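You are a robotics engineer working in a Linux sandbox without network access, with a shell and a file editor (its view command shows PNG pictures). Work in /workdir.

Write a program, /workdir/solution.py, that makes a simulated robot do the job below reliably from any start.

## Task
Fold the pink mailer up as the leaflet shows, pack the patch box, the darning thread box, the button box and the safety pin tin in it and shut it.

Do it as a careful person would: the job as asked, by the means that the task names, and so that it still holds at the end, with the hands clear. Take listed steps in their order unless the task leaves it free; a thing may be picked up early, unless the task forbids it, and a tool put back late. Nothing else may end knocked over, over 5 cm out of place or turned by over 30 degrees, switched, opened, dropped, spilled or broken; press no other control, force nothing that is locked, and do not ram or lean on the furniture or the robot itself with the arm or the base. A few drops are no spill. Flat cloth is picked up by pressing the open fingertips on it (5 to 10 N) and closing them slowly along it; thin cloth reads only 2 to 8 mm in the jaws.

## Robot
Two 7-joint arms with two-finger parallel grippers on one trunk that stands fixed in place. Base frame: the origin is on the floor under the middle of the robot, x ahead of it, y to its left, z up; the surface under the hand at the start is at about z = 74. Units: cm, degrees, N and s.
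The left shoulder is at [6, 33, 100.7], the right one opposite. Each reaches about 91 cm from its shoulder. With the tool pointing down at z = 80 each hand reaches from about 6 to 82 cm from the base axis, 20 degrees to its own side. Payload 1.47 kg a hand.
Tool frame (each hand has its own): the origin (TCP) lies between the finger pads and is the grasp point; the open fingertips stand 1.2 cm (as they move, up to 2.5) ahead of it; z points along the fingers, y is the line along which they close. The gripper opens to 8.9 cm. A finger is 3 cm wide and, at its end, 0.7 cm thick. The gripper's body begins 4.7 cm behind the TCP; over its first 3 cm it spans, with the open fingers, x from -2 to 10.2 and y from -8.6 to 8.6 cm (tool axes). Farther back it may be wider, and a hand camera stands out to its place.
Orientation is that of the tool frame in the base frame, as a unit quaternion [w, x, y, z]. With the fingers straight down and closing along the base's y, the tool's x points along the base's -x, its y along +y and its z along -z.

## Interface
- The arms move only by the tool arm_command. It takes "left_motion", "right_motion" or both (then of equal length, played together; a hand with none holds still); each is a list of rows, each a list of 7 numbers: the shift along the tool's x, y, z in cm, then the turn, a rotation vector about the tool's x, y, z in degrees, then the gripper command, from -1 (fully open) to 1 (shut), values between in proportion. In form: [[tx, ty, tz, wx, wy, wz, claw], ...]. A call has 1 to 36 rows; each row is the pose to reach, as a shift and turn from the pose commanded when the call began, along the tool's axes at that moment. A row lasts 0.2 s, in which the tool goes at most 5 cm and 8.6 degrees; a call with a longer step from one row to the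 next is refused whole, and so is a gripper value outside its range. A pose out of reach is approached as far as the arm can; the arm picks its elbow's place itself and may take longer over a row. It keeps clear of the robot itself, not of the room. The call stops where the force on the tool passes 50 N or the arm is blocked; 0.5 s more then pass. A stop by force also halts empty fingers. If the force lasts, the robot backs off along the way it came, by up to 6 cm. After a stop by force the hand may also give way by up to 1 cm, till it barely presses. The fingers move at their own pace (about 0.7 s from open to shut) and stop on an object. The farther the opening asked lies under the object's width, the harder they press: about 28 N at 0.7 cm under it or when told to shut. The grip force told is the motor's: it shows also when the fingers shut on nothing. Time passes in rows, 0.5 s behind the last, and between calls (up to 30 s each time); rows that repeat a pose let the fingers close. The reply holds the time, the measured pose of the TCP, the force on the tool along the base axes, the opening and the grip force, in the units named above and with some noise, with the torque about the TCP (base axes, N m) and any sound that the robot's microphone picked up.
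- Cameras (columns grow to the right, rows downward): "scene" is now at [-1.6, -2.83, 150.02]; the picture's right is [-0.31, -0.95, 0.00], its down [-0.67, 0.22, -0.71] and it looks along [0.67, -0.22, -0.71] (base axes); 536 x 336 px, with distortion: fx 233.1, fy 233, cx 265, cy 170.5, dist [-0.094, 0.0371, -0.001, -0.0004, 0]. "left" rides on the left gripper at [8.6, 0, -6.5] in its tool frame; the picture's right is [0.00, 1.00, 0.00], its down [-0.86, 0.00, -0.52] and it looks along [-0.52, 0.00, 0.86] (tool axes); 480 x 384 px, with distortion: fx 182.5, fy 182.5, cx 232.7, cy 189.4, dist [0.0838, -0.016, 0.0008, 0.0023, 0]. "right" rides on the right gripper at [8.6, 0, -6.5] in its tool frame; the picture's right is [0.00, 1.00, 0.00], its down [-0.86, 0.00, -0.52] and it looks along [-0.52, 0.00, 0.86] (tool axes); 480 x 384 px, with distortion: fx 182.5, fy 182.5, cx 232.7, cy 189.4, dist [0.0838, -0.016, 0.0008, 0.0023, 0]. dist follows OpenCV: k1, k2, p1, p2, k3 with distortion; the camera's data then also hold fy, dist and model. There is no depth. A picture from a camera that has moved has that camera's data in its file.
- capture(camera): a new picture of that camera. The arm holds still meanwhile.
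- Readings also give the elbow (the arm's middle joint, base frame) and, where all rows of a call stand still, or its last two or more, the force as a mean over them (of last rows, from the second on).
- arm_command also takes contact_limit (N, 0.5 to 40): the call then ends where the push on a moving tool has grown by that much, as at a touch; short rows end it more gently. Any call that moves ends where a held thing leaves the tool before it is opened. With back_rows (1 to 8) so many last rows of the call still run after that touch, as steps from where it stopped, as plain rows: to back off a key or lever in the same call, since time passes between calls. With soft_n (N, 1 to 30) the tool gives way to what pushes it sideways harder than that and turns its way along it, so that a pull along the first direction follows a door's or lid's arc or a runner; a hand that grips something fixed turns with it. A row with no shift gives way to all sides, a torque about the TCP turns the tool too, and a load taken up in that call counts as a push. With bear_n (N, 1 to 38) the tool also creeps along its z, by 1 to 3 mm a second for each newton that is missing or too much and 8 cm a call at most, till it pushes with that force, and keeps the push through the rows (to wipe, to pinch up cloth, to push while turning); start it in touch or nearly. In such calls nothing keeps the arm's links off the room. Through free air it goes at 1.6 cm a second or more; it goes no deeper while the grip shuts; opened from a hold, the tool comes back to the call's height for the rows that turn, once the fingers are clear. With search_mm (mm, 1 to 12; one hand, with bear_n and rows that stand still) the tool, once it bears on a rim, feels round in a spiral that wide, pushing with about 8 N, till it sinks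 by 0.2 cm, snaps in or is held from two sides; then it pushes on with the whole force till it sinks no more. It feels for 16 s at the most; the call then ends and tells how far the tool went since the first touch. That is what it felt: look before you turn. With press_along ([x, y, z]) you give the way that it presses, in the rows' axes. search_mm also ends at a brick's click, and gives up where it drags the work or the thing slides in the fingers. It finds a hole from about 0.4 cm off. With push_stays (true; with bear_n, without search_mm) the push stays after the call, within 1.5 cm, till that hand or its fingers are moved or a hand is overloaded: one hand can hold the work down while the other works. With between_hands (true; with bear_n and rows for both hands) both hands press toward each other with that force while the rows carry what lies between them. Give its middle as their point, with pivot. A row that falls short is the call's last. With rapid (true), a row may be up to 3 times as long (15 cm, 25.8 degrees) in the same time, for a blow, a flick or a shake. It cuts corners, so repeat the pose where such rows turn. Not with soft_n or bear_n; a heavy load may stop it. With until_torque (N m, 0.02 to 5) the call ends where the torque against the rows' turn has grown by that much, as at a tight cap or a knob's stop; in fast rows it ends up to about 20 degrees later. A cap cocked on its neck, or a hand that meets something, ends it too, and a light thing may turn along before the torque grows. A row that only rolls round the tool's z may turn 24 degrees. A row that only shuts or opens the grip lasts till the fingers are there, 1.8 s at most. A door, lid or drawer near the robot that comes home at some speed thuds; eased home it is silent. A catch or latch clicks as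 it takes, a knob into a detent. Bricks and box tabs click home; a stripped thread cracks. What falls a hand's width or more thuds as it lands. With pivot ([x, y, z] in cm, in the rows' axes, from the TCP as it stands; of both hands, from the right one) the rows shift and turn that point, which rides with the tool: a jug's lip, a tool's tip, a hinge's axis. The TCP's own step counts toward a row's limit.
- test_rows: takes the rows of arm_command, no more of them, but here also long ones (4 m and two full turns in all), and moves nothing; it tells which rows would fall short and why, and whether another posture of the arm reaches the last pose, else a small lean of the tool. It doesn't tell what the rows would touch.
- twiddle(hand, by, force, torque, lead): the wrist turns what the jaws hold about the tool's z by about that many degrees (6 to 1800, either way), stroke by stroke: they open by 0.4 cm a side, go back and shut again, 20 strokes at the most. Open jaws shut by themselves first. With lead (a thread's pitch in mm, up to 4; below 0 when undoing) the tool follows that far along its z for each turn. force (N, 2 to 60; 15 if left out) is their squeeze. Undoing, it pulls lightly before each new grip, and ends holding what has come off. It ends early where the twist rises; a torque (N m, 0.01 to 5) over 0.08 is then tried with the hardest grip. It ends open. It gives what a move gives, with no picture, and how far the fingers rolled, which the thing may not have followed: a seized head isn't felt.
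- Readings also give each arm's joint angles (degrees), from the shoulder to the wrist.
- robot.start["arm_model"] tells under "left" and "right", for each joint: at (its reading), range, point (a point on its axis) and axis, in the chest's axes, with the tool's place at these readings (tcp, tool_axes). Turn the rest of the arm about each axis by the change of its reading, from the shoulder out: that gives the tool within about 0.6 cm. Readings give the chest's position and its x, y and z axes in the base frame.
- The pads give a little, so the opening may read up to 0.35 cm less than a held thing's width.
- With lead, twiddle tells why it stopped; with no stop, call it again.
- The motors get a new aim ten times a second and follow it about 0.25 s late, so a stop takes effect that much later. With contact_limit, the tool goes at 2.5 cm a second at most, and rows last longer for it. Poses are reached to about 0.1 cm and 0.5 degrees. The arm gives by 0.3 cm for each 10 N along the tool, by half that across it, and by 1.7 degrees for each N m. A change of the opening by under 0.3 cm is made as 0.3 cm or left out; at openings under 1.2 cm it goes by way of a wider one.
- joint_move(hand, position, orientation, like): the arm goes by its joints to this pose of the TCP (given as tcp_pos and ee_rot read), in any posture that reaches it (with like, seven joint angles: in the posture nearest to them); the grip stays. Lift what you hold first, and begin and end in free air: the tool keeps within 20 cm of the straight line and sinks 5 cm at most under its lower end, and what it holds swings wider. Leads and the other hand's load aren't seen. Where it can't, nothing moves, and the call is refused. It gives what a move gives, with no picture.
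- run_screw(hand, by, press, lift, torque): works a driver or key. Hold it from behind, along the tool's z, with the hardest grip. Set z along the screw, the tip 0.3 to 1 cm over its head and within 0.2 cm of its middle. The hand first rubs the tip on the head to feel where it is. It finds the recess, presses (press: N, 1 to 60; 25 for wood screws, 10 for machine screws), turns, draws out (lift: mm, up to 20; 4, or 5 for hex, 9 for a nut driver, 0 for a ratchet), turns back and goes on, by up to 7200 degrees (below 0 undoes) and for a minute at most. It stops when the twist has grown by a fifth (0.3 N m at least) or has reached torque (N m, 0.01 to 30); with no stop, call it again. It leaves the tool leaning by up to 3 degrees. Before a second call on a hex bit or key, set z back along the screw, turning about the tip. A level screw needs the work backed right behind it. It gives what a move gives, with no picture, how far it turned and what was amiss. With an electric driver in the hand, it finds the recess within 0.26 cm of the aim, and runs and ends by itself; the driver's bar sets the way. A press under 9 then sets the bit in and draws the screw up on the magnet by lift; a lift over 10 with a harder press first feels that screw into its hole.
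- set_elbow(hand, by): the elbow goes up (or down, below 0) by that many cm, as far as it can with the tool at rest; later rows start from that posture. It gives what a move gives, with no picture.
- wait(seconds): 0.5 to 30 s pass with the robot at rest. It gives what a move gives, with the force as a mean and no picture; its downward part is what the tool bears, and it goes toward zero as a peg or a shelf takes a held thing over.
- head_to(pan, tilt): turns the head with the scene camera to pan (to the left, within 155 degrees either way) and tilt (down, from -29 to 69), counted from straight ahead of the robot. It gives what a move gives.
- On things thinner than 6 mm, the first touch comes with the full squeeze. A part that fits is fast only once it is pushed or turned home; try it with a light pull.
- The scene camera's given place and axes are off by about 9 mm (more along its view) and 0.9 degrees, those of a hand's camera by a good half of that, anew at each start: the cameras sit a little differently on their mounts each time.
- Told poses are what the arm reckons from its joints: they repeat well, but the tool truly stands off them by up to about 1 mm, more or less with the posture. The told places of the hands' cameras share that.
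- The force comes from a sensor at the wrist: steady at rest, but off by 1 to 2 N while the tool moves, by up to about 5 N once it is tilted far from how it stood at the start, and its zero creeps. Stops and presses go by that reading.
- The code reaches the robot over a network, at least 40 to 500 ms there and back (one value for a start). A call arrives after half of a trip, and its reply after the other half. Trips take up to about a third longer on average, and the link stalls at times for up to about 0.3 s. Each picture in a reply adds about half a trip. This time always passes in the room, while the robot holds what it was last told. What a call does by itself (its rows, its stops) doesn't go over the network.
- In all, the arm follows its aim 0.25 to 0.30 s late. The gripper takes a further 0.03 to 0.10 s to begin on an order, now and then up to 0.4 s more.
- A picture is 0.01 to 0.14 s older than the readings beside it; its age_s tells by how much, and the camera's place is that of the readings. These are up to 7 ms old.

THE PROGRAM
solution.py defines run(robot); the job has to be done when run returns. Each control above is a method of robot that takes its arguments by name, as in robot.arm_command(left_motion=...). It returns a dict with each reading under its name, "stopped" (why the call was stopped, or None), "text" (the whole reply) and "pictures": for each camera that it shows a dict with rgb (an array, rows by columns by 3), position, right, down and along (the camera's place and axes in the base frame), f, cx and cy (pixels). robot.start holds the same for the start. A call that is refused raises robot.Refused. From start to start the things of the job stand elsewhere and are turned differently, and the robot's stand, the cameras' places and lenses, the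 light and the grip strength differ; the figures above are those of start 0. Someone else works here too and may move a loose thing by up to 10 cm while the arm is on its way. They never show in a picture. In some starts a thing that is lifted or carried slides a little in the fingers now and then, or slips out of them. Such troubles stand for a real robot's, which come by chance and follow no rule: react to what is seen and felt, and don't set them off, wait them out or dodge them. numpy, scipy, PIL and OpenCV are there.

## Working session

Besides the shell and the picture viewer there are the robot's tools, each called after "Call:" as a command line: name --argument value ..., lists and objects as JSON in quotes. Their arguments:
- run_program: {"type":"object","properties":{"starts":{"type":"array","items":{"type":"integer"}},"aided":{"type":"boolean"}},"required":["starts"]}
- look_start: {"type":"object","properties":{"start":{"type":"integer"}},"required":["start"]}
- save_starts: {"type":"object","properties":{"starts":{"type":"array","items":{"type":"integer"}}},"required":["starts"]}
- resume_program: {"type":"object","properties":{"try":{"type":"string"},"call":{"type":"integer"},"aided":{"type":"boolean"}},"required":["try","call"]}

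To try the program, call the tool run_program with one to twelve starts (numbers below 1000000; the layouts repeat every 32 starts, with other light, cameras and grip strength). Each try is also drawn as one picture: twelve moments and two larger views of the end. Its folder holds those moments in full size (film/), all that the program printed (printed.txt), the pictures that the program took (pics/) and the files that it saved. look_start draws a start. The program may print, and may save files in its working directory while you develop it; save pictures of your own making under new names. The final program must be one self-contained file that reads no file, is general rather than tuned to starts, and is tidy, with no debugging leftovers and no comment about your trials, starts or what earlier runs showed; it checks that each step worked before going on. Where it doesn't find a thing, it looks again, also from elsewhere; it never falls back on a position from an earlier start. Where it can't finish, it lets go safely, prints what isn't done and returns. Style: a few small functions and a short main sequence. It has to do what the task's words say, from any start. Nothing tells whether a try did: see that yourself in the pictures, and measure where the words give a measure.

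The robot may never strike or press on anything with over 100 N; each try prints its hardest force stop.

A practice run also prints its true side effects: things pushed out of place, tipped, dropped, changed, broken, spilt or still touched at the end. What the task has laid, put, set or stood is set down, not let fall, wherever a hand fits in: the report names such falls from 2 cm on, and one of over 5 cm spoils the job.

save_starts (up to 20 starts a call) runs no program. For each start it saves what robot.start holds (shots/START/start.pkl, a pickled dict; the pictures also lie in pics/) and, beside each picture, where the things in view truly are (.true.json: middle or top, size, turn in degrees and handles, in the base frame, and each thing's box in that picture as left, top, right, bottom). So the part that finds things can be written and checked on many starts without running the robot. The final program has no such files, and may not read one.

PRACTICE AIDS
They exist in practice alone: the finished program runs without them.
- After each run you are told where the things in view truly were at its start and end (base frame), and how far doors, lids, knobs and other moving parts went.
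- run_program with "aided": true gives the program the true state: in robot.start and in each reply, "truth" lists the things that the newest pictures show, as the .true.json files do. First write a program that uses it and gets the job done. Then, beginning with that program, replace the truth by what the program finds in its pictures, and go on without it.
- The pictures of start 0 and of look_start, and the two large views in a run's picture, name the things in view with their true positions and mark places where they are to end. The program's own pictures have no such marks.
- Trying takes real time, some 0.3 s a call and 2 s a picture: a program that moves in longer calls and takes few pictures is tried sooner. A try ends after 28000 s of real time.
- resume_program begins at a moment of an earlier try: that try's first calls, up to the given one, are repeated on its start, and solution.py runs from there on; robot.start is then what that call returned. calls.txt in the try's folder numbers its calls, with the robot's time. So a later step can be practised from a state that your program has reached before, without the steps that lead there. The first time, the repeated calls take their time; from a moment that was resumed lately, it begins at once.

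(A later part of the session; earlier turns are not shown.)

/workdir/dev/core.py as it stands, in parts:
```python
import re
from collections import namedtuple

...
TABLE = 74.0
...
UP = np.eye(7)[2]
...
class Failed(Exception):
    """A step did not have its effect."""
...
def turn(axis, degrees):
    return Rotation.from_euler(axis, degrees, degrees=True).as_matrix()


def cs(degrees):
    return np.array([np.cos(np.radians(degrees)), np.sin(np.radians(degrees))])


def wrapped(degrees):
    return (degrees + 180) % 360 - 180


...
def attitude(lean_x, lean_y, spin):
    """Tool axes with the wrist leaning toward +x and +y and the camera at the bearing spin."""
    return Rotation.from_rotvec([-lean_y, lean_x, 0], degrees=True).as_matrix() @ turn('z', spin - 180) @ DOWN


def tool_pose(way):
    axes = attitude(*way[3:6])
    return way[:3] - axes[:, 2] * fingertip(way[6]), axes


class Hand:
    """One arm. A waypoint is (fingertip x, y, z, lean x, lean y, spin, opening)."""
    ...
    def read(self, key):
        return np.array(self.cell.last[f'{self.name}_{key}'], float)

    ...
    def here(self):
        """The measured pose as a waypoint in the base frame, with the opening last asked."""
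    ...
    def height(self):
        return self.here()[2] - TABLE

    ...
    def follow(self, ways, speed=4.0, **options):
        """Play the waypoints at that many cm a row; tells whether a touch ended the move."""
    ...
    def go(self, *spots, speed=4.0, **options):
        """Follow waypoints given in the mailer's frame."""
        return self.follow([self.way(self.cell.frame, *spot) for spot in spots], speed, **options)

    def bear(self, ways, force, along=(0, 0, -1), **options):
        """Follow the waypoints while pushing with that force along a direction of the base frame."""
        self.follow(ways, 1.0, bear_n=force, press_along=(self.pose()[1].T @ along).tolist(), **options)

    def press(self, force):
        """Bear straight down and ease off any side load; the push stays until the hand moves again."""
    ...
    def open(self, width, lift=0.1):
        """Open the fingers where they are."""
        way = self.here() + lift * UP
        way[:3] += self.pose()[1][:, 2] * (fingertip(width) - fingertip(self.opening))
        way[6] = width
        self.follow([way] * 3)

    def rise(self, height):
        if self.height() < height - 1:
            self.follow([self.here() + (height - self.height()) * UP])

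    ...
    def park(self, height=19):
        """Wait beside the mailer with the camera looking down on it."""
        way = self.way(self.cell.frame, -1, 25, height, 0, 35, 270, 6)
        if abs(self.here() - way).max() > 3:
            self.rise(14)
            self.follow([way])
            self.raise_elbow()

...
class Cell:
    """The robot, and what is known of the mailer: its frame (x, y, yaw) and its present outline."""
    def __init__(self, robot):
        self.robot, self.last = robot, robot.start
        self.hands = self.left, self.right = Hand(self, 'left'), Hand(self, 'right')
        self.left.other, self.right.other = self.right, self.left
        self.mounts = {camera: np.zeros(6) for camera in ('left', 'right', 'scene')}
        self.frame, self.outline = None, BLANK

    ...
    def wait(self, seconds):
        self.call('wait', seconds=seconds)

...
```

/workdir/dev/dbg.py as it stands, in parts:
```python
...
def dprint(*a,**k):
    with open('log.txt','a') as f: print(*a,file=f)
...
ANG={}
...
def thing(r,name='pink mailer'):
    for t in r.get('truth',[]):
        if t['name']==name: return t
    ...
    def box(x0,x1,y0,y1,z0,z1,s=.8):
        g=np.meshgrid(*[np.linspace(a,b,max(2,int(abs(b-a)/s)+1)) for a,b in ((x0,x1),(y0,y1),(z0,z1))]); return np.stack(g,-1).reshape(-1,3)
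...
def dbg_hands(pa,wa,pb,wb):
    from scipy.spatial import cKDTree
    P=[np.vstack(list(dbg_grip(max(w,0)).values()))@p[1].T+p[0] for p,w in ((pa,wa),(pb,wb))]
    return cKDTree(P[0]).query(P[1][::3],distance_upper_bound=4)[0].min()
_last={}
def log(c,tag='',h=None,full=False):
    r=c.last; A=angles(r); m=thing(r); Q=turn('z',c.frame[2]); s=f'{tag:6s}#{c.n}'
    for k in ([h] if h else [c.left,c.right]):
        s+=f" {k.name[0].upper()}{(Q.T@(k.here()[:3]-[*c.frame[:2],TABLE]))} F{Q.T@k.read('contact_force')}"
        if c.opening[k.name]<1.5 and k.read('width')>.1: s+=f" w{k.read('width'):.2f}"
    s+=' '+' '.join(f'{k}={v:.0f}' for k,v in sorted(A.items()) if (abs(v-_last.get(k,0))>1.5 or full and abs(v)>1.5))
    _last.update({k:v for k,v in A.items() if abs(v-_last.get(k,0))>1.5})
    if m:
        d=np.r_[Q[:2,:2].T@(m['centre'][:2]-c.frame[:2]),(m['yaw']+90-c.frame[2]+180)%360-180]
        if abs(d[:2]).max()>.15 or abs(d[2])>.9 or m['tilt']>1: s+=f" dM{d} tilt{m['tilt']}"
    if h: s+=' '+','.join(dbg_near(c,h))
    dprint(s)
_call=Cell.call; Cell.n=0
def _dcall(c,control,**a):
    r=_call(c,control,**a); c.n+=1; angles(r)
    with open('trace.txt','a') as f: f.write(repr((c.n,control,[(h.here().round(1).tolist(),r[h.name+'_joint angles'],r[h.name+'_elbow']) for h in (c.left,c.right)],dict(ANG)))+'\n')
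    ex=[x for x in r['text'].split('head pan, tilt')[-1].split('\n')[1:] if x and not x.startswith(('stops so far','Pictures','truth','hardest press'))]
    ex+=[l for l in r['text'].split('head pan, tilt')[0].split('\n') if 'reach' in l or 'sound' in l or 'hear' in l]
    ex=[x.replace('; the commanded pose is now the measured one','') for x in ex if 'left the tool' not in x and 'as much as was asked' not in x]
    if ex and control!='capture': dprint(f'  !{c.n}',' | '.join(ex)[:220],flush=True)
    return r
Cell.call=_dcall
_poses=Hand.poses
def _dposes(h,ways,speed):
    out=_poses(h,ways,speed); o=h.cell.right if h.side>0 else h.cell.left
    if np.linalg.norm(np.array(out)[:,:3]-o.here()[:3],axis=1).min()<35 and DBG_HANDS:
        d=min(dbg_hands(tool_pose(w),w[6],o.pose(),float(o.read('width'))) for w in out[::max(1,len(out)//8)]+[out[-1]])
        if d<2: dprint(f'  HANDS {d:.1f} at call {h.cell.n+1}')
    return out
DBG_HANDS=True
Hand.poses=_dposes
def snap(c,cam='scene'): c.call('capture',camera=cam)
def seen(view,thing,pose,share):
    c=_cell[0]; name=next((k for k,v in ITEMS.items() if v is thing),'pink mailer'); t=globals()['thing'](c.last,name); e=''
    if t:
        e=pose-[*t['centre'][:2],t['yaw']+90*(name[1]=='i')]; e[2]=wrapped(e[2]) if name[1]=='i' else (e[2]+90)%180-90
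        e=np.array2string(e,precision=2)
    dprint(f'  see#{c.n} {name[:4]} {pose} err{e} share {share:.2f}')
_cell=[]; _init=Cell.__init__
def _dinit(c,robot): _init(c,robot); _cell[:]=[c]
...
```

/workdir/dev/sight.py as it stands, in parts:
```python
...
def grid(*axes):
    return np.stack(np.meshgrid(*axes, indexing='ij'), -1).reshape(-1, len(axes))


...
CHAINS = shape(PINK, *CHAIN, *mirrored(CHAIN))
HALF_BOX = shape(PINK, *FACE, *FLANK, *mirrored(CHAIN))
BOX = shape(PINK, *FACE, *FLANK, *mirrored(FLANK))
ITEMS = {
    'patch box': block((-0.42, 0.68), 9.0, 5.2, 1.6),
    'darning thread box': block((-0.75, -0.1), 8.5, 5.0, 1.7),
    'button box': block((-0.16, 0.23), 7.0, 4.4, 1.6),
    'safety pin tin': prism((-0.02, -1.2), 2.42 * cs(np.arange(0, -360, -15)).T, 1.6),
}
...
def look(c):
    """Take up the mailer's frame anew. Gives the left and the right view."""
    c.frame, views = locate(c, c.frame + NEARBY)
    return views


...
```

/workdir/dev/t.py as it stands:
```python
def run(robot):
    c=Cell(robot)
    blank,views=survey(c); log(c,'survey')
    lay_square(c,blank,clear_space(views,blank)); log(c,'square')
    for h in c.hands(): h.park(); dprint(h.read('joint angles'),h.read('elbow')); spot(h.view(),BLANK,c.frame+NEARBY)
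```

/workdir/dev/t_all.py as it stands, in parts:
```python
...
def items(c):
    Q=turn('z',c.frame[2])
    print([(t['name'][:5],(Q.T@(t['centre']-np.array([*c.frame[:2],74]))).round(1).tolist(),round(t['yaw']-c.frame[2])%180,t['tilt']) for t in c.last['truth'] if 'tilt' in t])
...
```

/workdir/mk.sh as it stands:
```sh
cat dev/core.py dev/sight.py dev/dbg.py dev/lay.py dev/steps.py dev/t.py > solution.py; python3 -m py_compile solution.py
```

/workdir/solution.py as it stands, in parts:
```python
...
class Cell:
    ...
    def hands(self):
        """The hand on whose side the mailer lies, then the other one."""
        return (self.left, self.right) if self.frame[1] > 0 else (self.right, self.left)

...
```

```bash
cd /workdir && cat > dev/steps.py <<'E'


# ---------------------------------------------------------------- front and back walls

FRONT, BACK, SIDE, RIM = 5.13, 5.16, 9.32, 7.85
HOLD = (0, 35, 270)


def nearer_hand(c):
    return c.left if c.frame[1] > 0 else c.right


def pin(hand, x, y, width):
    """Hold the flat card down with open fingers."""
    hand.rise(10)
    hand.go((x, y, 10, *HOLD, width))
    hand.go((x, y, 3, *HOLD, width), (x, y, 1.7, *HOLD, width), speed=2.5)
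    hand.press(32)


def lift_front_edge(hand):
    """Swing front wall and base up by the friction of one pad and lay them back; their creases keep a bend."""
    def place(advance, z):
        return (-8.355 + advance + 17.8 - np.sqrt(17.8 ** 2 - z ** 2), 3, z + 0.2, -2.6, 0, 270, 8.9)

    inward = np.array([*cs(hand.cell.frame[2]), 0])
    touch = hand.way(hand.cell.frame, *place(0, 0))
    for _ in range(3):
        hand.go(place(-3.6, 9))
        hand.go(place(-1.3, 2), place(-1.2, 0), speed=1.5)
        hand.bear([hand.way(hand.cell.frame, *place(-1.2, 0.07))] * 14, 8, inward)
        start = (hand.here() - touch)[:3] @ inward
        hand.go(*[place(start + 0.15 * min(z, 1) + 0.01 * z, z) for z in (0.2, 0.4, 0.7, *range(1, 13))])
        held = hand.read('contact_force') @ inward < -2.5
        hand.go(*[place(start, z) for z in (12, 10, 8, 6, 4)], place(-2.5, 4), speed=2)
        if held:
            return
    raise Failed('the front edge does not come up')


def behind_front(angle, y):
    """Shut fingers against the outer face of the front wall when it stands at this angle."""
    x, z = np.array([-FRONT, 0.15]) + 6.3 * cs(180 - angle) + 0.6 * cs(270 - angle)
    return (x, y, max(z, 0.7), -40, 0, 270, 0)


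def behind_lid(angle, radius=21, lean=45):
    """Shut fingers against the outer face of back wall and lid when they stand at this angle."""
    x, z = np.array([BACK, 0.15]) + radius * cs(angle) + (0.3 + 1.5 * cs(angle)[1]) * cs(angle - 90)
    return (x, 5, max(z, 0.7), 0, lean, 360, 0)


UNDER_LID = [(10, 22, 16, 0, 45, 360, 0), (26, 12, 8, 0, 45, 360, 0), (26, 10, 0.7, 0, 45, 360, 0), behind_lid(0)]


def start_creases(c):
    """Bend the front and the back crease until both walls stay off the table."""
    hand = nearer_hand(c)
    hand.go((-12, 8, 14, -2.6, 0, 270, 8.9))
    pin(hand.other, 9.3, 0, 4.5)
    c.outline = CHAINS
    lift_front_edge(hand)
    hand.go((-16, 3, 6, -40, 0, 270, 0), (-14.5, 3, 0.7, -40, 0, 270, 0), behind_front(0, 3))
    pin(hand.other, 0, 3, 2)
    hand.go(*[behind_front(angle, 3) for angle in range(10, 81, 10)], speed=1.5)
    hand.go(behind_front(50, 3), (-15, 3, 7, -40, 0, 270, 0), (-12, 12, 16, 0, 0, 300, 0), *UNDER_LID)
    hand.go(*[behind_lid(angle) for angle in range(10, 71, 10)], speed=2)
    hand.go(*[behind_lid(angle) for angle in range(60, 9, -10)], *UNDER_LID[::-1])
    check(max(pink_at(c, view, [26], [-3, 0, 3], 7) for view in look(c)) > 0.5, 'the lid lies flat again')


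def raise_back(c):
    """Bend the back wall so far over that it springs back to upright."""
    hand = nearer_hand(c)
    pin(hand.other, 0, 20, 8)
    hand.go(*UNDER_LID)
    hand.go(*[behind_lid(angle) for angle in range(10, 131, 10)], behind_lid(134, 21, 15), speed=2)
    hand.go(behind_lid(133, 8, 15), (1.2, 5, 5.5, 0, 15, 360, 0), speed=2)
    hand.go((0.4, 5, 3.2, 0, 15, 360, 0), speed=0.5)
    for _ in range(14):
        hand.follow([hand.here() + max(2.9 - hand.height(), -0.25 * (hand.read('contact_force')[2] < 21)) * UP])
    hand.go(behind_lid(130, 9, 15), behind_lid(125, 21, 15), *[behind_lid(angle) for angle in range(120, 69, -10)],
            (14, 20, 22, 0, 45, 360, 0), speed=2)
    check(min(pink_at(c, view, [3.5], [-2, 0, 2], 20) for view in look(c)) > 0.5, 'the back wall does not stand')


def raise_front(c):
    """Bend the front wall so far over that it springs back to upright."""
    hand = nearer_hand(c)
    pin(hand.other, 0, 20, 8)
    hand.go((-14, 14, 16, -10, 0, 270, 0), (-15, -3, 9, -40, 0, 270, 0), (-14.5, -3, 1.5, -40, 0, 270, 0),
            behind_front(10, -3))
    hand.go(*[behind_front(angle, -3) for angle in range(20, 146, 5)], speed=1.5)
    hand.press(13)
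    c.wait(10)
    hand.go(*[behind_front(angle, -3) for angle in range(130, 59, -10)], (-12, 6, 12, -40, 0, 270, 0),
            (-8, 22, 16, *HOLD, 0))
    check(max(pink_at(c, view, [-8.5], [-5, 0, 5], 0) for view in look(c)) < 0.5, 'the front wall does not stand')


# ---------------------------------------------------------------- ears and side walls

def pinch_front(hand):
    """Hold the box by its front wall, upright and down on the table."""
    hand.go((-FRONT - 0.5, 14, 16, *HOLD, 6), (-FRONT - 0.5, 4.3, 14, *HOLD, 6))
    hand.go((-FRONT - 0.5, 4.3, 5, *HOLD, 6), (-FRONT, 4.3, 5, *HOLD, 3), speed=2)
    hand.go(*[(-FRONT, 4.3, 5, *HOLD, width) for width in (2, 1.5, 1, 0.5, 0, 0, 0)])
    check(0.15 < hand.read('width') < 0.5, 'the front wall is not between the fingers')
    hand.press(7)


def fold_ear(hand, end):
    """Push the ear at this end (-1 front, 1 back) far into the box, so that it springs back to square."""
    pose = (0, 45, 540, 0)
    path = [(11, 15), (11, 11.2), (9.2, 11.7)] if end > 0 else [(9.5, 15), (9, 12.3)]
    path += [(FRONT + 1.5, 9.46) + 3.6 * cs(90 + angle) + 0.15 * cs(angle) for angle in range(-24, 76, 12)]
    path += [(1.7, 9.6), (1.6, 7.5), (1.6, 6.1)]
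    spots = [(end * x, y, 1.1, *pose) for x, y in path]
    hand.go((end * 10, 19, 6, *pose), spots[0])
    hand.go(*spots[1:], speed=1)
    hand.cell.wait(3)
    hand.go((end * 1.6, 12, 1.5, *pose), (end * 1.6, 18, 5, *pose), speed=2)


def fold_ears(c, hand):
    pinch_front(hand.other)
    hand.go((-8, 22, 16, 0, 45, 360, 0), (-8, 22, 16, 0, 45, 540, 0))
    for end in (-1, 1):
        fold_ear(hand, end)
    hand.go((-4, 22, 16, 0, 45, 540, 0), (-4, 22, 16, 0, 45, 360, 0))
    hand.other.open(5)
    view = look(c)[c.hands.index(hand)]
    check(pink_at(c, view, [-5.9, 6.4], hand.side * np.array([11, 12]), 0) < 0.3, 'an ear still sticks out')


def behind_side(angle):
    """Fingers against the outer face of the inner side wall, which rolls over the outer one from 90 degrees on."""
    hinge, radius = ((SIDE, 0.15), 13.3) if angle <= 90 else ((SIDE, RIM), 5.6)
    pose = (np.interp(angle, [60, 100], [0, -10]), np.interp(angle, [60, 100, 150], [40, 10, 0]),
            np.interp(angle, [60, 120], [270, 180]))
    width = np.interp(angle, [120, 180], [0, 6])
    normal = cs(angle - 90)
    gap = 0.15 + abs(normal @ attitude(*pose)[1:, :2]) @ [1.5, 0.65]
    y, z = hinge + radius * cs(angle) + gap * normal
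    return (-1, y + width / 2, z, *pose, width)


def latch_side(hand):
    """Squeeze the inner wall against the outer one, then press it down until its tabs click into the base."""
    def astride(z, width):
        return (-0.3, 9.5 - max(width, 1) / 2, z, -10, 0, 180, width)

    hand.go((-0.3, 7.2, 3.7, -10, 0, 180, 6), speed=0.7)
    for z, widths in ((3.7, (6, 2, 1.5, 0)), (2.3, (2, 1.5, 0)), (2.0, (2, 1.5, 0))):
        for wide, narrow in zip(widths, widths[1:]):
            hand.go(*[astride(z, width) for width in np.linspace(wide, narrow, 8)])
        check(0.7 < hand.read('width') < 1.5, 'the side wall is not between the fingers')
        hand.go(*[(-0.3, 9, z + 0.2, -10, 0, 180, 2)] * 3)
        hand.go((-0.3, 9, 2.2, -10, 0, 180, 2))
        hand.bear([hand.here()] * 8, 12)
        latched = 'click' in hand.cell.last['text'] or hand.height() < 1.45
        hand.go((-0.3, 9, 3.9 if latched else 2.4, -10, 0, 180, 2))
        if latched:
            return
    raise Failed('the tabs do not click home')


def fold_side(c, hand):
    """Tip the box to get under this side, raise the outer wall and roll the inner one over the ears."""
    holder = hand.other
    pinch_front(holder)
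    level = holder.here()
    holder.follow([level + holder.way(c.frame, 0, 1.15, 0.93, 0, 12, 0, 0) - holder.way(c.frame, *[0] * 7)], 0.3)
    hand.go((-2, 26, 16, 0, 40, 270, 0), (-1, 27.5, 8, 0, 40, 270, 0), (-1, 27.2, 3.3, 0, 40, 270, 0))
    hand.go(behind_side(20), behind_side(30), speed=1.5)
    holder.follow([level], 0.3)
    holder.press(7)
    hand.go(*[behind_side(angle) for angle in range(40, 91, 10)], speed=2)
    hand.go(*[behind_side(angle) for angle in range(100, 181, 10)], speed=1)
    latch_side(hand)
    hand.rise(14)
    hand.go((-3, 20, 16, 0, 10, 240, 2))
    holder.open(5)
    c.outline = HALF_BOX if hand is c.left else BOX
    look(c)


# ---------------------------------------------------------------- packing

CARRY = (-10, 0, 180)
ON_TABLE = grid(np.arange(28, 82), np.arange(-64, 65), np.arange(0, 180, 15))
SEARCH_FROM = [(8, 30, 22, 10, 0, 210), (16, 24, 20, -10, 20, 330), (-8, 26, 24, 0, 10, 270)]


def find_item(c, item, first):
    """Look for an item over both sides of the table, from several places."""
    for place in SEARCH_FROM:
        for hand in (first, first.other):
            hand.go((*place, 8.9))
            pose = spot([hand.view()], item, ON_TABLE)
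            hand.park()
            if pose is not None:
                return pose
    raise Failed('it is not in sight')


def across(hand, item, pose):
    """The frame in which to grip an item, turned so that the camera keeps off the box."""
    lowest = 35 if abs(pose[1] - hand.cell.frame[1]) > 29 else 125
    turned = 55 if item is ITEMS['safety pin tin'] else (hand.side * pose[2] - lowest) % 180
    return np.array([*pose[:2], hand.side * (lowest + turned)])


def pick_up(hand, item, pose):
    """Come down on an item, looking again on the way, and grip it. Gives the frame that it lay in."""
    width = 2 * abs(item.points[:, 1]).max()
    for z in (14, 8, 3.5):
        for _ in range(4):
            frame = across(hand, item, pose)
            hand.follow([hand.way(frame, 0, 0, z, *CARRY, width + 2.5)], 3)
            last, pose = pose, spot([hand.view()], item, pose + grid(range(-12, 13), range(-12, 13), range(0, 180, 10)))
            check(pose is not None, 'it is not where it was')
            if np.linalg.norm((pose - last)[:2]) < 1.5:
                break
            hand.rise(8)
    frame = across(hand, item, pose)
    hand.follow([hand.way(frame, 0, 0, 2.6, *CARRY, width + 1.3)], 1.5)
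    check(not hand.follow([hand.way(frame, 0, 0, 0.55, *CARRY, width + 1.3)], 0.5, contact_limit=5),
          'a finger came down on something')
    hand.follow([hand.way(frame, 0, 0, 0.55, *CARRY, width + more) for more in (0.6, 0, -1, -1, -1)])
    check(abs(hand.read('width') - width) < 0.4, 'the grip missed it')
    return frame


def set_down(hand, frame, x, level):
    """Lower what the hand holds until it bears; lets go and tells so only if that is at this level."""
    width, hold = hand.read('width'), hand.opening
    if not hand.follow([hand.way(frame, x, 0, level + 1.6, *CARRY, hold)], 0.5, contact_limit=5):
        hand.follow([hand.way(frame, x, 0, level - 0.2, *CARRY, hold)], 0.3, contact_limit=3)
    if hand.height() < level + 1.2:
        hand.open(width + 1, 0.05)
        return True
    return False


def pack(c, name):
    """Lay an item in the middle of the box, on those that are in it."""
    item, before = ITEMS[name], list(ITEMS).index(name)
    pose = find_item(c, item, c.hands[before % 2])
    hand = c.left if pose[1] > c.frame[1] else c.right
    home = pick_up(hand, item, pose)
    width, hold = hand.read('width'), hand.opening
    way_in = [hand.way(home, 0, 0, 10.5, *CARRY, hold), hand.way(c.frame, -7, 21, 11, -10, 0, 235, hold),
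              hand.way(c.frame, -3, 5, 11, *CARRY, hold), hand.way(c.frame, 0.35, 0, 10.5, *CARRY, hold)]
    for way in way_in:
        hand.follow([way], 2.5)
        check(abs(hand.read('width') - width) < 0.4, 'it slipped out of the fingers')
    placed_well = set_down(hand, c.frame, 0.35, 0.3 + 1.63 * before)
    hand.rise(11.5)
    if not placed_well:
        hand.follow(way_in[::-1], 2.5)
        set_down(hand, home, 0, 0.3)
        raise Failed('it does not go into the box')
    hand.go((-4, 4, 14, *CARRY, hand.opening), (-8, 20, 16, -10, 0, 250, 6))
    look(c)


# ---------------------------------------------------------------- the lid

def hold_rim(hand):
    """Hold the box down by the rim of its front wall."""
    pose = (-25, 0, 180, 8)
    hand.go((-8, 18, 18, -10, 10, 240, 8), (-8, 10, 16, *pose), (-FRONT, 1, 11, *pose))
    hand.go((-FRONT, 1, 8.5, *pose), speed=1.5)
    hand.press(20)
    check(abs(hand.height() - RIM) < 0.8, 'the hand does not bear on the rim')


def leave_rim(hand):
    hand.rise(14)
    hand.go((-8, 18, 18, -10, 10, 240, 8))


def round_wing(angle):
    """One finger behind the lid, the other one on the wing when it is bent by this angle."""
    x, y = np.array([BACK, 8.22]) + np.interp(angle, [110, 160], [5.3, 3.4]) * cs(90 + angle) + 0.15 * cs(angle)
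    front = x + np.interp(angle, [70, 90], [0.65, 0])
    back = BACK + np.interp(angle, [90, 135], [2, 0.15])
    return ((front + back) / 2, y + 0.75, 11.7, 0, 60, 450, back - front)


def fold_wing(c, hand):
    """Bend a wing almost onto the lid, so that it springs back to square."""
    hold_rim(hand.other)
    hand.go((1, 23, 18, 0, 35, 360, 1), (9, 20, 15, 0, 60, 450, 1), (8.5, 14.3, 11.7, 0, 60, 450, 1))
    hand.go(*[round_wing(angle) for angle in (*range(0, 140, 10), *range(140, 161, 5))], speed=1)
    c.wait(3)
    hand.go(*[round_wing(angle) for angle in range(150, 79, -10)], (3.5, 19, 14, 0, 60, 450, 7), speed=2)
    hand.go((0, 24, 18, 0, 35, 360, 6))
    leave_rim(hand.other)
    view = look(c)[c.hands.index(hand)]
    check(pink_at(c, view, [BACK], hand.side * np.array([12.5, 13.5]), 13) < 0.5, 'the wing still sticks out')


def on_flap(angle, width, y=5.2):
    """Level fingers about the tuck flap when it is bent by this angle."""
    lid = np.interp(angle, [0, 20], [0, 8])
    x, z = np.array([BACK, RIM]) + 9.96 * cs(90 + lid) + 4.3 * cs(90 + lid + angle)
    return (x, y, z, 0, 90, 450 - lid - angle, width)


def fold_flap(c):
    hand = c.left
    hold_rim(hand.other)
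    hand.go((2, 22, 20, 0, 50, 380, 5), on_flap(0, 5, 16), on_flap(0, 5), speed=3)
    hand.go(*[on_flap(0, width) for width in (4, 3, 2, 1, 0, 0, 0)])
    check(0.15 < hand.read('width') < 0.5, 'the flap is not between the fingers')
    hand.go(*[on_flap(angle, 0) for angle in range(5, 91, 5)])
    c.wait(3)
    check(hand.read('width') > 0.15, 'the flap slipped out of the fingers')
    hand.go(*[on_flap(angle, 0) for angle in range(80, 49, -10)], *[on_flap(50, 3)] * 3, on_flap(50, 3, 16))
    hand.go((-4, 24, 22, 0, 30, 360, 7))
    leave_rim(hand.other)
    look(c)


def astride_flap(lid, flap, width=5.8):
    """Open fingers over the crease between lid and flap, one on each, when they are at these angles."""
    x, z = np.array([BACK, RIM]) + 9.96 * cs(90 + lid) + 0.15 / cs(flap / 2)[0] * cs(lid + flap / 2)
    back, front = np.tan(np.radians([lid, 180 - lid - flap]))
    depth = width / (back + front)
    return (x + depth * back - width / 2, 0, z - depth, 0, 0, 270, width)


def on_lid(lid):
    """The rear one of the open fingers on the lid when it is at this angle."""
    x, z = np.array([BACK, RIM]) + 3.9 * cs(90 + lid) + 0.15 * cs(lid)
    width = np.interp(lid, [56, 68], [5.8, 8])
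    return (x - width / 2, 0, z, 0, 0, 270, width)


def shut_lid(c):
    """Lead the flap in behind the front wall and press the lid home."""
    hand = c.left
    hand.go((-2, 16, 27, 0, 0, 270, 7), (3.5, 0, 26, 0, 0, 270, 7))
    hand.go((3.2, 0, 18, 0, 0, 270, 7), speed=1.5)
    for angles in ((8, 92), (14, 97), (20, 102), (28, 108), (36, 113), (44, 115), (50, 115), (56, 114)):
        hand.go(astride_flap(*angles), speed=1)
    for lid in range(62, 93, 6):
        hand.go(on_lid(lid), speed=1)
    hand.rise(12)
    hand.go((-3.5, 0, 12, 0, 0, 180, 8), (-3.5, 0, 9.5, 0, 0, 180, 8))
    hand.press(12)
    check(hand.height() < RIM + 0.3, 'the lid does not go down')
    c.wait(10)
    hand.rise(14)
    hand.go((-3, 20, 16, 0, 10, 240, 6))
    left, right = look(c)
    outside = (pink_at(c, left, [-3, 0, 3], [10.3], 0), pink_at(c, right, [-3, 0, 3], [-10.3], 0),
               pink_at(c, left, [-6], [-5, 0, 5], RIM))
    check(max(outside) < 0.5, 'a wing or the flap is outside the box')
E
cat > dev/main.py <<'E'


# ---------------------------------------------------------------- the job

def let_go(c):
    """Open the hands and take them up and aside."""
    for hand in sorted(c.hands, key=Hand.height, reverse=True):
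        with suppress(Failed):
            if hand.read('gripper_force') > 5 and hand.read('width') > 0.1:
                hand.open(min(hand.read('width') + 1.5, 8.9))
            hand.rise(19)
            hand.park()


def attempt(c, name, step, *arguments):
    """Do a step, if need be again after a new look; tells whether it worked."""
    for count in range(4):
        try:
            if count and step is not lay_square:
                look(c)
            step(c, *arguments)
            return True
        except Failed as trouble:
            print(f'Trouble trying to {name}: {trouble}.')
            let_go(c)
    return False


def plan(c):
    return [('lay the blank square', lay_square),
            ('start the front and back creases', start_creases),
            ('raise the back wall', raise_back),
            ('raise the front wall', raise_front),
            *[(f'fold the {hand.name} ears', fold_ears, hand) for hand in c.hands],
            *[(f'fold and latch the {hand.name} side', fold_side, hand) for hand in c.hands],
            *[(f'pack the {name}', pack, name) for name in ITEMS],
            *[(f'fold the {hand.name} wing', fold_wing, hand) for hand in c.hands],
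            ('fold the tuck flap', fold_flap),
            ('shut the lid', shut_lid)]


def run(robot):
    c = Cell(robot)
    todo = plan(c)
    while todo and attempt(c, *todo[0]):
        todo.pop(0)
    print('Not done: ' + '; '.join(step[0] for step in todo) if todo else 'The mailer is folded, packed and shut.')
E
sed -i 's/^from collections import namedtuple/from collections import namedtuple\nfrom contextlib import suppress/; s/self.frame, self.outline = None, BLANK/self.frame, self.outline = np.array([50.0, 0, 0]), BLANK/' dev/core.py
python3 - <<'E'
s=open('/workdir/dev/dbg.py').read()
i=s.index('_last={}')
s=s[:i]+'''_last={}
import sys,pickle
def caller():
    f=sys._getframe(1); names=[]
    while f:
        n=f.f_code.co_name
        if n in ('attempt','run'): break
        if n not in ('_dcall','call','follow','go','bear','_dview','view','wait','log','caller','<listcomp>','<genexpr>','_dspot','_dpink'): names.append(n)
        f=f.f_back
    return '<'.join(names[:2])
def log(c,tag='',h=None,full=False):
    r=c.last; A=angles(r); m=thing(r); Q=turn('z',c.frame[2]); s=f'#{c.n} {tag}'
    for k in ([h] if h else []):
        s+=f" {k.name[0].upper()}{(Q.T@(k.here()[:3]-[*c.frame[:2],TABLE]))} F{Q.T@k.read('contact_force')}"
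        if k.read('gripper_force')>5 and k.read('width')>.1: s+=f" w{k.read('width'):.2f}"
    s+=' '+' '.join(f'{k}={v:.0f}' for k,v in sorted(A.items()) if (abs(v-_last.get(k,0))>1.5 or full and abs(v)>1.5))
    _last.update({k:v for k,v in A.items() if abs(v-_last.get(k,0))>1.5})
    if m:
        d=np.r_[Q[:2,:2].T@(m['centre'][:2]-c.frame[:2]),(m['yaw']+90-c.frame[2]+180)%360-180]
        if abs(d[:2]).max()>.25 or abs(d[2])>1.4 or m['tilt']>1: s+=f" dM{d} tilt{m['tilt']}"
    dprint(s)
_call=Cell.call; Cell.n=0
def _dcall(c,control,**a):
    r=_call(c,control,**a); c.n+=1; angles(r)
    with open('trace.txt','a') as f: f.write(repr((c.n,control,[(h.here().round(1).tolist(),r[h.name+'_joint angles'],r[h.name+'_elbow']) for h in (c.left,c.right)],dict(ANG),caller()))+'\\n')
    ex=[x for x in r['text'].split('head pan, tilt')[-1].split('\\n')[1:] if x and not x.startswith(('stops so far','Pictures','truth','hardest press'))]
    ex+=[l for l in r['text'].split('head pan, tilt')[0].split('\\n') if 'reach' in l or 'sound' in l or 'hear' in l]
    ex=[x.replace('; the commanded pose is now the measured one','') for x in ex if 'as much as was asked' not in x]
    if control!='capture': log(c,caller()+(' JM' if control=='joint_move' else ''),c.left if 'left_motion' in a else c.right if 'right_motion' in a else None)
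    if ex and control!='capture': dprint(f'  !{c.n} {caller()}',' | '.join(ex)[:220],flush=True)
    return r
Cell.call=_dcall
_steps=Hand.steps
def _dsteps(h,ways,speed):
    out=_steps(h,ways,speed); o=h.other
    if out and np.linalg.norm(np.array(out)[:,:3]-o.here()[:3],axis=1).min()<35:
        d=min(dbg_hands(tool_pose(w),w[6],o.pose(),float(o.read('width'))) for w in out[::max(1,len(out)//8)]+[out[-1]])
        if d<.8: dprint(f'  !{h.cell.n+1} HANDS {d:.1f} {caller()}')
    return out
Hand.steps=_dsteps
_spot=spot
def _dspot(views,what,poses):
    pose=_spot(views,what,poses); c=_cell[0]; name=next((k for k,v in ITEMS.items() if v is what),'pink mailer'); t=thing(c.last,name); e=''
    if pose is None: dprint(f'  see#{c.n} {name[:4]} NONE {caller()}'); return
    if t:
        e=pose-[*t['centre'][:2],t['yaw']+90*(name[1]=='i')]; e[2]=wrapped(e[2]) if name[1]=='i' else (e[2]+90)%180-90
        e=np.array2string(e,precision=2)
    ag=fit(views,what,pose)[1]
    dprint(f'  see#{c.n} {name[:4]} {pose} err{e} share {ag.any(0).mean():.2f} {caller()}')
    return pose
spot=_dspot
_pink=pink_at
def _dpink(c,*a):
    v=_pink(c,*a); dprint(f'  pink#{c.n} {v:.2f} {caller()}'); return v
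pink_at=_dpink
_fit=fit
def _dfit(views,what,pose,mounts=()):
    r=_fit(views,what,pose,mounts)
    if mounts: dprint('  mounts',*mounts,np.array2string(r[1].mean(1),precision=2))
    return r
fit=_dfit
_cell=[]; _init=Cell.__init__
def _dinit(c,robot): _init(c,robot); _cell[:]=[c]
Cell.__init__=_dinit
_view=Cell.view
def _dview(c,camera):
    v=_view(c,camera)
    with open('views.pkl','ab') as f: pickle.dump((c.n,camera,{**v.picture,'rgb':cv2.imencode('.png',v.picture['rgb'])[1]},v.mount.copy(),c.frame.copy(),c.last.get('truth'),caller()),f)
    return v
Cell.view=_dview
_attempt=attempt
def attempt(c,name,*a):
    dprint(f'>> {c.n} {name} | frame={c.frame.round(2).tolist()} mounts={[m.round(2).tolist() for m in c.mounts.values()][:2]}'); ok=_attempt(c,name,*a)
    dprint(f'== {c.n} {name} {ok}',' '.join(f'{k}={v:.0f}' for k,v in sorted(ANG.items()) if abs(v)>1.5)); return ok
_check=check
def check(cond,trouble):
    if not cond: dprint(f'  FAIL#{_cell[0].n} {trouble}')
    _check(cond,trouble)
'''
open('/workdir/dev/dbg.py','w').write(s)
E
: > dev/t.py
echo 'cat dev/core.py dev/sight.py dev/lay.py dev/steps.py dev/main.py > final.py; cat final.py dev/dbg.py dev/t.py > solution.py; python3 -m py_compile solution.py' > mk.sh; sh mk.sh; python3 -m pyflakes final.py; wc -l final.py
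```

```text
923 final.py
python3.13: No module named pyflakes
```

Call:
run_program --starts '[2,21,7]' --aided true

```text
start 2: the program ran to its end; ended at 209 s after 101 calls; force stops 0; side effects: none; picture: runs/052_start2/film.png
truly, at the start (base frame, cm): pink mailer middle [46.8, 0.0, 74.1], turned -90.0 degrees; patch box middle [52.3, 34.4, 74.8], turned 44.0 degrees; pink mailer inside top [47.2, 0.0, 74.3], turned -90.0 degrees; darning thread box middle [45.9, -35.9, 74.8], turned -141.0 degrees; button box middle [41.7, 39.8, 74.8], turned 61.0 degrees; safety pin tin middle [55.7, -36.3, 74.8], turned -67.0 degrees; pink mailer right inner wall middle [46.8, -21.5, 74.1], turned to 0.0 degrees (shut 90.0, open 0.0); pink mailer right wall top middle [46.8, -17.4, 74.1], turned to 0.0 degrees (shut 90.0, open 0.0); pink mailer left wall top middle [46.8, 17.4, 74.1], turned to 0.0 degrees (shut 90.0, open 0.0); pink mailer left inner wall middle [46.8, 21.5, 74.1], turned to 0.0 degrees (shut 90.0, open 0.0); pink mailer right outer wall middle [46.8, -13.2, 74.1], turned to -0.0 degrees (shut 90.0, open 0.0); pink mailer left outer wall middle [46.8, 13.2, 74.1], turned to -0.0 degrees (shut 90.0, open 0.0); pink mailer left front ear middle [37.9, 11.3, 74.1], turned to -0.0 degrees (shut 90.0, open 0.0); pink mailer right back ear middle [55.7, -11.3, 74.1], turned to 0.0 degrees (shut 90.0, open 0.0); pink mailer right front ear middle [38.0, -11.3, 74.1], turned to -0.0 degrees (shut 90.0, open 0.0); pink mailer left back ear middle [55.6, 11.3, 74.1], turned to 0.0 degrees (shut 90.0, open 0.0)
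truly, at the end (base frame, cm): pink mailer middle [50.1, 0.3, 75.4], turned -90.0 degrees; patch box middle [52.3, 34.4, 74.8], turned 44.0 degrees; pink mailer inside top [50.5, 0.3, 75.5], turned -90.0 degrees; darning thread box middle [45.9, -35.9, 74.8], turned -141.0 degrees; button box middle [41.7, 39.8, 74.8], turned 61.0 degrees; safety pin tin middle [55.7, -36.3, 74.8], turned -67.0 degrees; pink mailer left inner wall middle [50.1, 21.8, 75.4], turned to -0.1 degrees (shut 90.0, open 0.0); pink mailer right inner wall middle [50.1, -21.2, 75.4], turned to -0.1 degrees (shut 90.0, open 0.0); pink mailer right front ear middle [41.5, -11.0, 77.6], turned to -0.0 degrees (shut 90.0, open 0.0); pink mailer right wall top middle [50.1, -17.1, 75.4], turned to -0.1 degrees (shut 90.0, open 0.0); pink mailer left wall top middle [50.1, 17.7, 75.4], turned to -0.1 degrees (shut 90.0, open 0.0); pink mailer right outer wall middle [50.1, -12.9, 75.4], turned to 0.1 degrees (shut 90.0, open 0.0); pink mailer left outer wall middle [50.1, 13.5, 75.4], turned to 0.1 degrees (shut 90.0, open 0.0); pink mailer left front ear middle [41.5, 11.6, 77.6], turned to -0.0 degrees (shut 90.0, open 0.0); pink mailer right back ear middle [58.8, -11.0, 74.2], turned to 0.2 degrees (shut 90.0, open 0.0); pink mailer left back ear middle [58.8, 11.6, 74.2], turned to 0.2 degrees (shut 90.0, open 0.0)
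truly, parts that move: pink mailer right inner wall turns from 90 (shut) to 0 (open) degrees: 0 at the start, -0.1 to 0 on the way, -0.1 at the end; pink mailer right wall top turns from 90 (shut) to 0 (open) degrees: 0 at the start, -0.1 to 0 on the way, -0.1 at the end; pink mailer left wall top turns from 90 (shut) to 0 (open) degrees: 0 at the start, -0.1 to 0 on the way, -0.1 at the end; pink mailer left inner wall turns from 90 (shut) to 0 (open) degrees: 0 at the start, -0.1 to 0 on the way, -0.1 at the end; pink mailer right outer wall turns from 90 (shut) to 0 (open) degrees: -0 at the start, -0 to 4 on the way, 0.1 at the end; pink mailer left outer wall turns from 90 (shut) to 0 (open) degrees: -0 at the start, -0 to 4.2 on the way, 0.1 at the end; pink mailer left front ear turns from 90 (shut) to 0 (open) degrees: -0 at the start, -0 to -0 on the way, -0 at the end; pink mailer right back ear turns from 90 (shut) to 0 (open) degrees: 0 at the start, 0 to 0.2 on the way, 0.2 at the end
Trouble trying to start the front and back creases: the right hand fell short.
Trouble trying to start the front and back creases: the left hand fell short.
Trouble trying to start the front and back creases: the right hand fell short.
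Trouble trying to start the front and back creases: the left hand fell short.
Not done: start the front and back creases; raise the back wall; raise the front wall; fold the left ears; fold the right ears; fold and latch the left side; fold and latch the right side; pack the patch box; pack the darning thread box; pack the button box; pack the safety pin tin; fold the left wing; fold the right wing; fold the tuck flap; shut the lid

start 21: the program ran to its end; ended at 269 s after 122 calls; force stops 0; side effects: none; picture: runs/052_start21/film.png
truly, at the start (base frame, cm): pink mailer middle [51.8, -10.0, 74.1], turned -90.0 degrees; patch box middle [63.7, 21.0, 74.8], turned 4.0 degrees; pink mailer inside top [52.2, -10.0, 74.3], turned -90.0 degrees; darning thread box middle [50.2, -44.9, 74.8], turned -98.0 degrees; button box middle [45.7, 22.4, 74.8], turned 156.0 degrees; safety pin tin middle [60.5, -39.3, 74.8], turned 83.0 degrees; pink mailer right inner wall middle [51.8, -31.5, 74.1], turned to 0.0 degrees (shut 90.0, open 0.0); pink mailer right wall top middle [51.8, -27.4, 74.1], turned to 0.0 degrees (shut 90.0, open 0.0); pink mailer right outer wall middle [51.8, -23.2, 74.1], turned to -0.0 degrees (shut 90.0, open 0.0); pink mailer right front ear middle [43.0, -21.3, 74.1], turned to -0.0 degrees (shut 90.0, open 0.0); pink mailer left front ear middle [42.9, 1.3, 74.1], turned to -0.0 degrees (shut 90.0, open 0.0); pink mailer right back ear middle [60.7, -21.3, 74.1], turned to 0.0 degrees (shut 90.0, open 0.0); pink mailer left outer wall middle [51.8, 3.2, 74.1], turned to -0.0 degrees (shut 90.0, open 0.0); pink mailer left wall top middle [51.8, 7.4, 74.1], turned to 0.0 degrees (shut 90.0, open 0.0); pink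 mailer left inner wall middle [51.8, 11.5, 74.1], turned to 0.0 degrees (shut 90.0, open 0.0); pink mailer front wall middle [42.8, -10.0, 74.1], turned to -0.0 degrees (shut 90.0, open 0.0)
truly, at the end (base frame, cm): pink mailer middle [51.2, -8.6, 75.4], turned -85.0 degrees; patch box middle [63.7, 21.0, 74.8], turned 4.0 degrees; pink mailer inside top [51.6, -8.6, 75.4], turned -85.0 degrees; darning thread box middle [50.2, -44.9, 74.8], turned -98.0 degrees; button box middle [45.7, 22.4, 74.8], turned 156.0 degrees; safety pin tin middle [60.5, -39.3, 74.8], turned 83.0 degrees; pink mailer left inner wall middle [49.3, 12.8, 75.4], turned to -0.1 degrees (shut 90.0, open 0.0); pink mailer right inner wall middle [53.0, -30.0, 75.4], turned to -0.1 degrees (shut 90.0, open 0.0); pink mailer left wall top middle [49.6, 8.7, 75.4], turned to -0.2 degrees (shut 90.0, open 0.0); pink mailer right wall top middle [52.7, -26.0, 75.4], turned to -0.1 degrees (shut 90.0, open 0.0); pink mailer left outer wall middle [50.0, 4.5, 75.4], turned to 0.2 degrees (shut 90.0, open 0.0); pink mailer left front ear middle [41.6, 1.8, 77.5], turned to 0.0 degrees (shut 90.0, open 0.0); pink mailer right outer wall middle [52.3, -21.8, 75.4], turned to 0.1 degrees (shut 90.0, open 0.0); pink mailer right front ear middle [43.6, -20.6, 77.5], turned to 0.0 degrees (shut 90.0, open 0.0); pink mailer left back ear middle [58.8, 3.4, 74.2], turned to 0.2 degrees (shut 90.0, open 0.0); pink mailer right back ear middle [60.8, -19.1, 74.2], turned to 0.2 degrees (shut 90.0, open 0.0)
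truly, parts that move: pink mailer right inner wall turns from 90 (shut) to 0 (open) degrees: 0 at the start, -0.1 to 0 on the way, -0.1 at the end; pink mailer right wall top turns from 90 (shut) to 0 (open) degrees: 0 at the start, -0.1 to 0 on the way, -0.1 at the end; pink mailer right outer wall turns from 90 (shut) to 0 (open) degrees: -0 at the start, -0 to 3.7 on the way, 0.1 at the end; pink mailer right front ear turns from 90 (shut) to 0 (open) degrees: -0 at the start, -0 to -0 on the way, 0 at the end; pink mailer left front ear turns from 90 (shut) to 0 (open) degrees: -0 at the start, -0 to -0 on the way, 0 at the end; pink mailer right back ear turns from 90 (shut) to 0 (open) degrees: 0 at the start, 0 to 0.2 on the way, 0.2 at the end; pink mailer left outer wall turns from 90 (shut) to 0 (open) degrees: -0 at the start, -0 to 4 on the way, 0.2 at the end; pink mailer left wall top turns from 90 (shut) to 0 (open) degrees: 0 at the start, -0.2 to 0 on the way, -0.2 at the end
Trouble trying to start the front and back creases: the left hand fell short.
Trouble trying to start the front and back creases: the left hand fell short.
Trouble trying to start the front and back creases: the left hand fell short.
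Trouble trying to start the front and back creases: the left hand fell short.
Not done: start the front and back creases; raise the back wall; raise the front wall; fold the left ears; fold the right ears; fold and latch the left side; fold and latch the right side; pack the patch box; pack the darning thread box; pack the button box; pack the safety pin tin; fold the left wing; fold the right wing; fold the tuck flap; shut the lid

start 7: the program ran to its end; ended at 287 s after 118 calls; force stops 0; side effects: none; picture: runs/052_start7/film.png
truly, at the start (base frame, cm): pink mailer middle [56.8, 2.1, 74.1], turned -89.0 degrees; patch box middle [67.0, 30.9, 74.8], turned 92.0 degrees; pink mailer inside top [57.2, 2.1, 74.3], turned -89.0 degrees; darning thread box middle [57.6, -36.7, 74.8], turned 86.0 degrees; button box middle [55.1, 35.6, 74.8], turned 15.0 degrees; safety pin tin middle [68.9, -39.7, 74.8], turned 98.0 degrees; pink mailer right front ear middle [48.0, -9.3, 74.1], turned to -0.0 degrees (shut 90.0, open 0.0); pink mailer right wall top middle [56.9, -15.3, 74.1], turned to 0.0 degrees (shut 90.0, open 0.0); pink mailer right outer wall middle [56.9, -11.1, 74.1], turned to -0.0 degrees (shut 90.0, open 0.0); pink mailer right inner wall middle [57.0, -19.4, 74.1], turned to 0.0 degrees (shut 90.0, open 0.0); pink mailer front wall middle [47.8, 2.0, 74.1], turned to -0.0 degrees (shut 90.0, open 0.0); pink mailer left front ear middle [47.8, 13.3, 74.1], turned to -0.0 degrees (shut 90.0, open 0.0); pink mailer right back ear middle [65.7, -9.1, 74.1], turned to 0.0 degrees (shut 90.0, open 0.0); pink mailer left wall top middle [56.6, 19.5, 74.1], turned to 0.0 degrees (shut 90.0, open 0.0); pink mailer left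 outer wall middle [56.6, 15.3, 74.1], turned to -0.0 degrees (shut 90.0, open 0.0); pink mailer left inner wall middle [56.5, 23.6, 74.1], turned to 0.0 degrees (shut 90.0, open 0.0)
truly, at the end (base frame, cm): pink mailer middle [56.5, -2.1, 75.4], turned -88.0 degrees; patch box middle [67.1, 31.0, 74.8], turned 93.0 degrees; pink mailer inside top [57.0, -2.1, 75.4], turned -88.0 degrees; darning thread box middle [57.6, -36.7, 74.8], turned 86.0 degrees; button box middle [55.1, 35.6, 74.8], turned 15.0 degrees; safety pin tin middle [68.9, -39.7, 74.8], turned 98.0 degrees; pink mailer right inner wall middle [57.2, -23.6, 75.4], turned to -0.1 degrees (shut 90.0, open 0.0); pink mailer left inner wall middle [55.9, 19.4, 75.4], turned to -0.1 degrees (shut 90.0, open 0.0); pink mailer right wall top middle [57.1, -19.5, 75.4], turned to -0.1 degrees (shut 90.0, open 0.0); pink mailer left wall top middle [56.0, 15.3, 75.4], turned to -0.2 degrees (shut 90.0, open 0.0); pink mailer right outer wall middle [56.9, -15.3, 75.4], turned to 0.1 degrees (shut 90.0, open 0.0); pink mailer right front ear middle [48.3, -13.6, 77.5], turned to 0.0 degrees (shut 90.0, open 0.0); pink mailer left outer wall middle [56.1, 11.1, 75.4], turned to 0.1 degrees (shut 90.0, open 0.0); pink mailer left front ear middle [47.6, 8.9, 77.5], turned to 0.0 degrees (shut 90.0, open 0.0); pink mailer right back ear middle [65.6, -13.1, 74.2], turned to 0.2 degrees (shut 90.0, open 0.0); pink mailer left back ear middle [64.9, 9.4, 74.2], turned to 0.3 degrees (shut 90.0, open 0.0)
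truly, parts that move: pink mailer right front ear turns from 90 (shut) to 0 (open) degrees: -0 at the start, -0 to -0 on the way, 0 at the end; pink mailer right wall top turns from 90 (shut) to 0 (open) degrees: 0 at the start, -0.1 to 0.1 on the way, -0.1 at the end; pink mailer right outer wall turns from 90 (shut) to 0 (open) degrees: -0 at the start, -0 to 3.4 on the way, 0.1 at the end; pink mailer right inner wall turns from 90 (shut) to 0 (open) degrees: 0 at the start, -0.1 to 0 on the way, -0.1 at the end; pink mailer front wall turns from 90 (shut) to 0 (open) degrees: -0 at the start, -0.1 to 10.7 on the way, 1 at the end; pink mailer left front ear turns from 90 (shut) to 0 (open) degrees: -0 at the start, -0 to -0 on the way, 0 at the end; pink mailer right back ear turns from 90 (shut) to 0 (open) degrees: 0 at the start, 0 to 0.2 on the way, 0.2 at the end; pink mailer left wall top turns from 90 (shut) to 0 (open) degrees: 0 at the start, -0.2 to 0 on the way, -0.2 at the end
Trouble trying to start the front and back creases: the left hand fell short.
Trouble trying to start the front and back creases: the left hand fell short.
Trouble trying to start the front and back creases: the left hand fell short.
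Trouble trying to start the front and back creases: the left hand fell short.
Not done: start the front and back creases; raise the back wall; raise the front wall; fold the left ears; fold the right ears; fold and latch the left side; fold and latch the right side; pack the patch box; pack the darning thread box; pack the button box; pack the safety pin tin; fold the left wing; fold the right wing; fold the tuck flap; shut the lid
```

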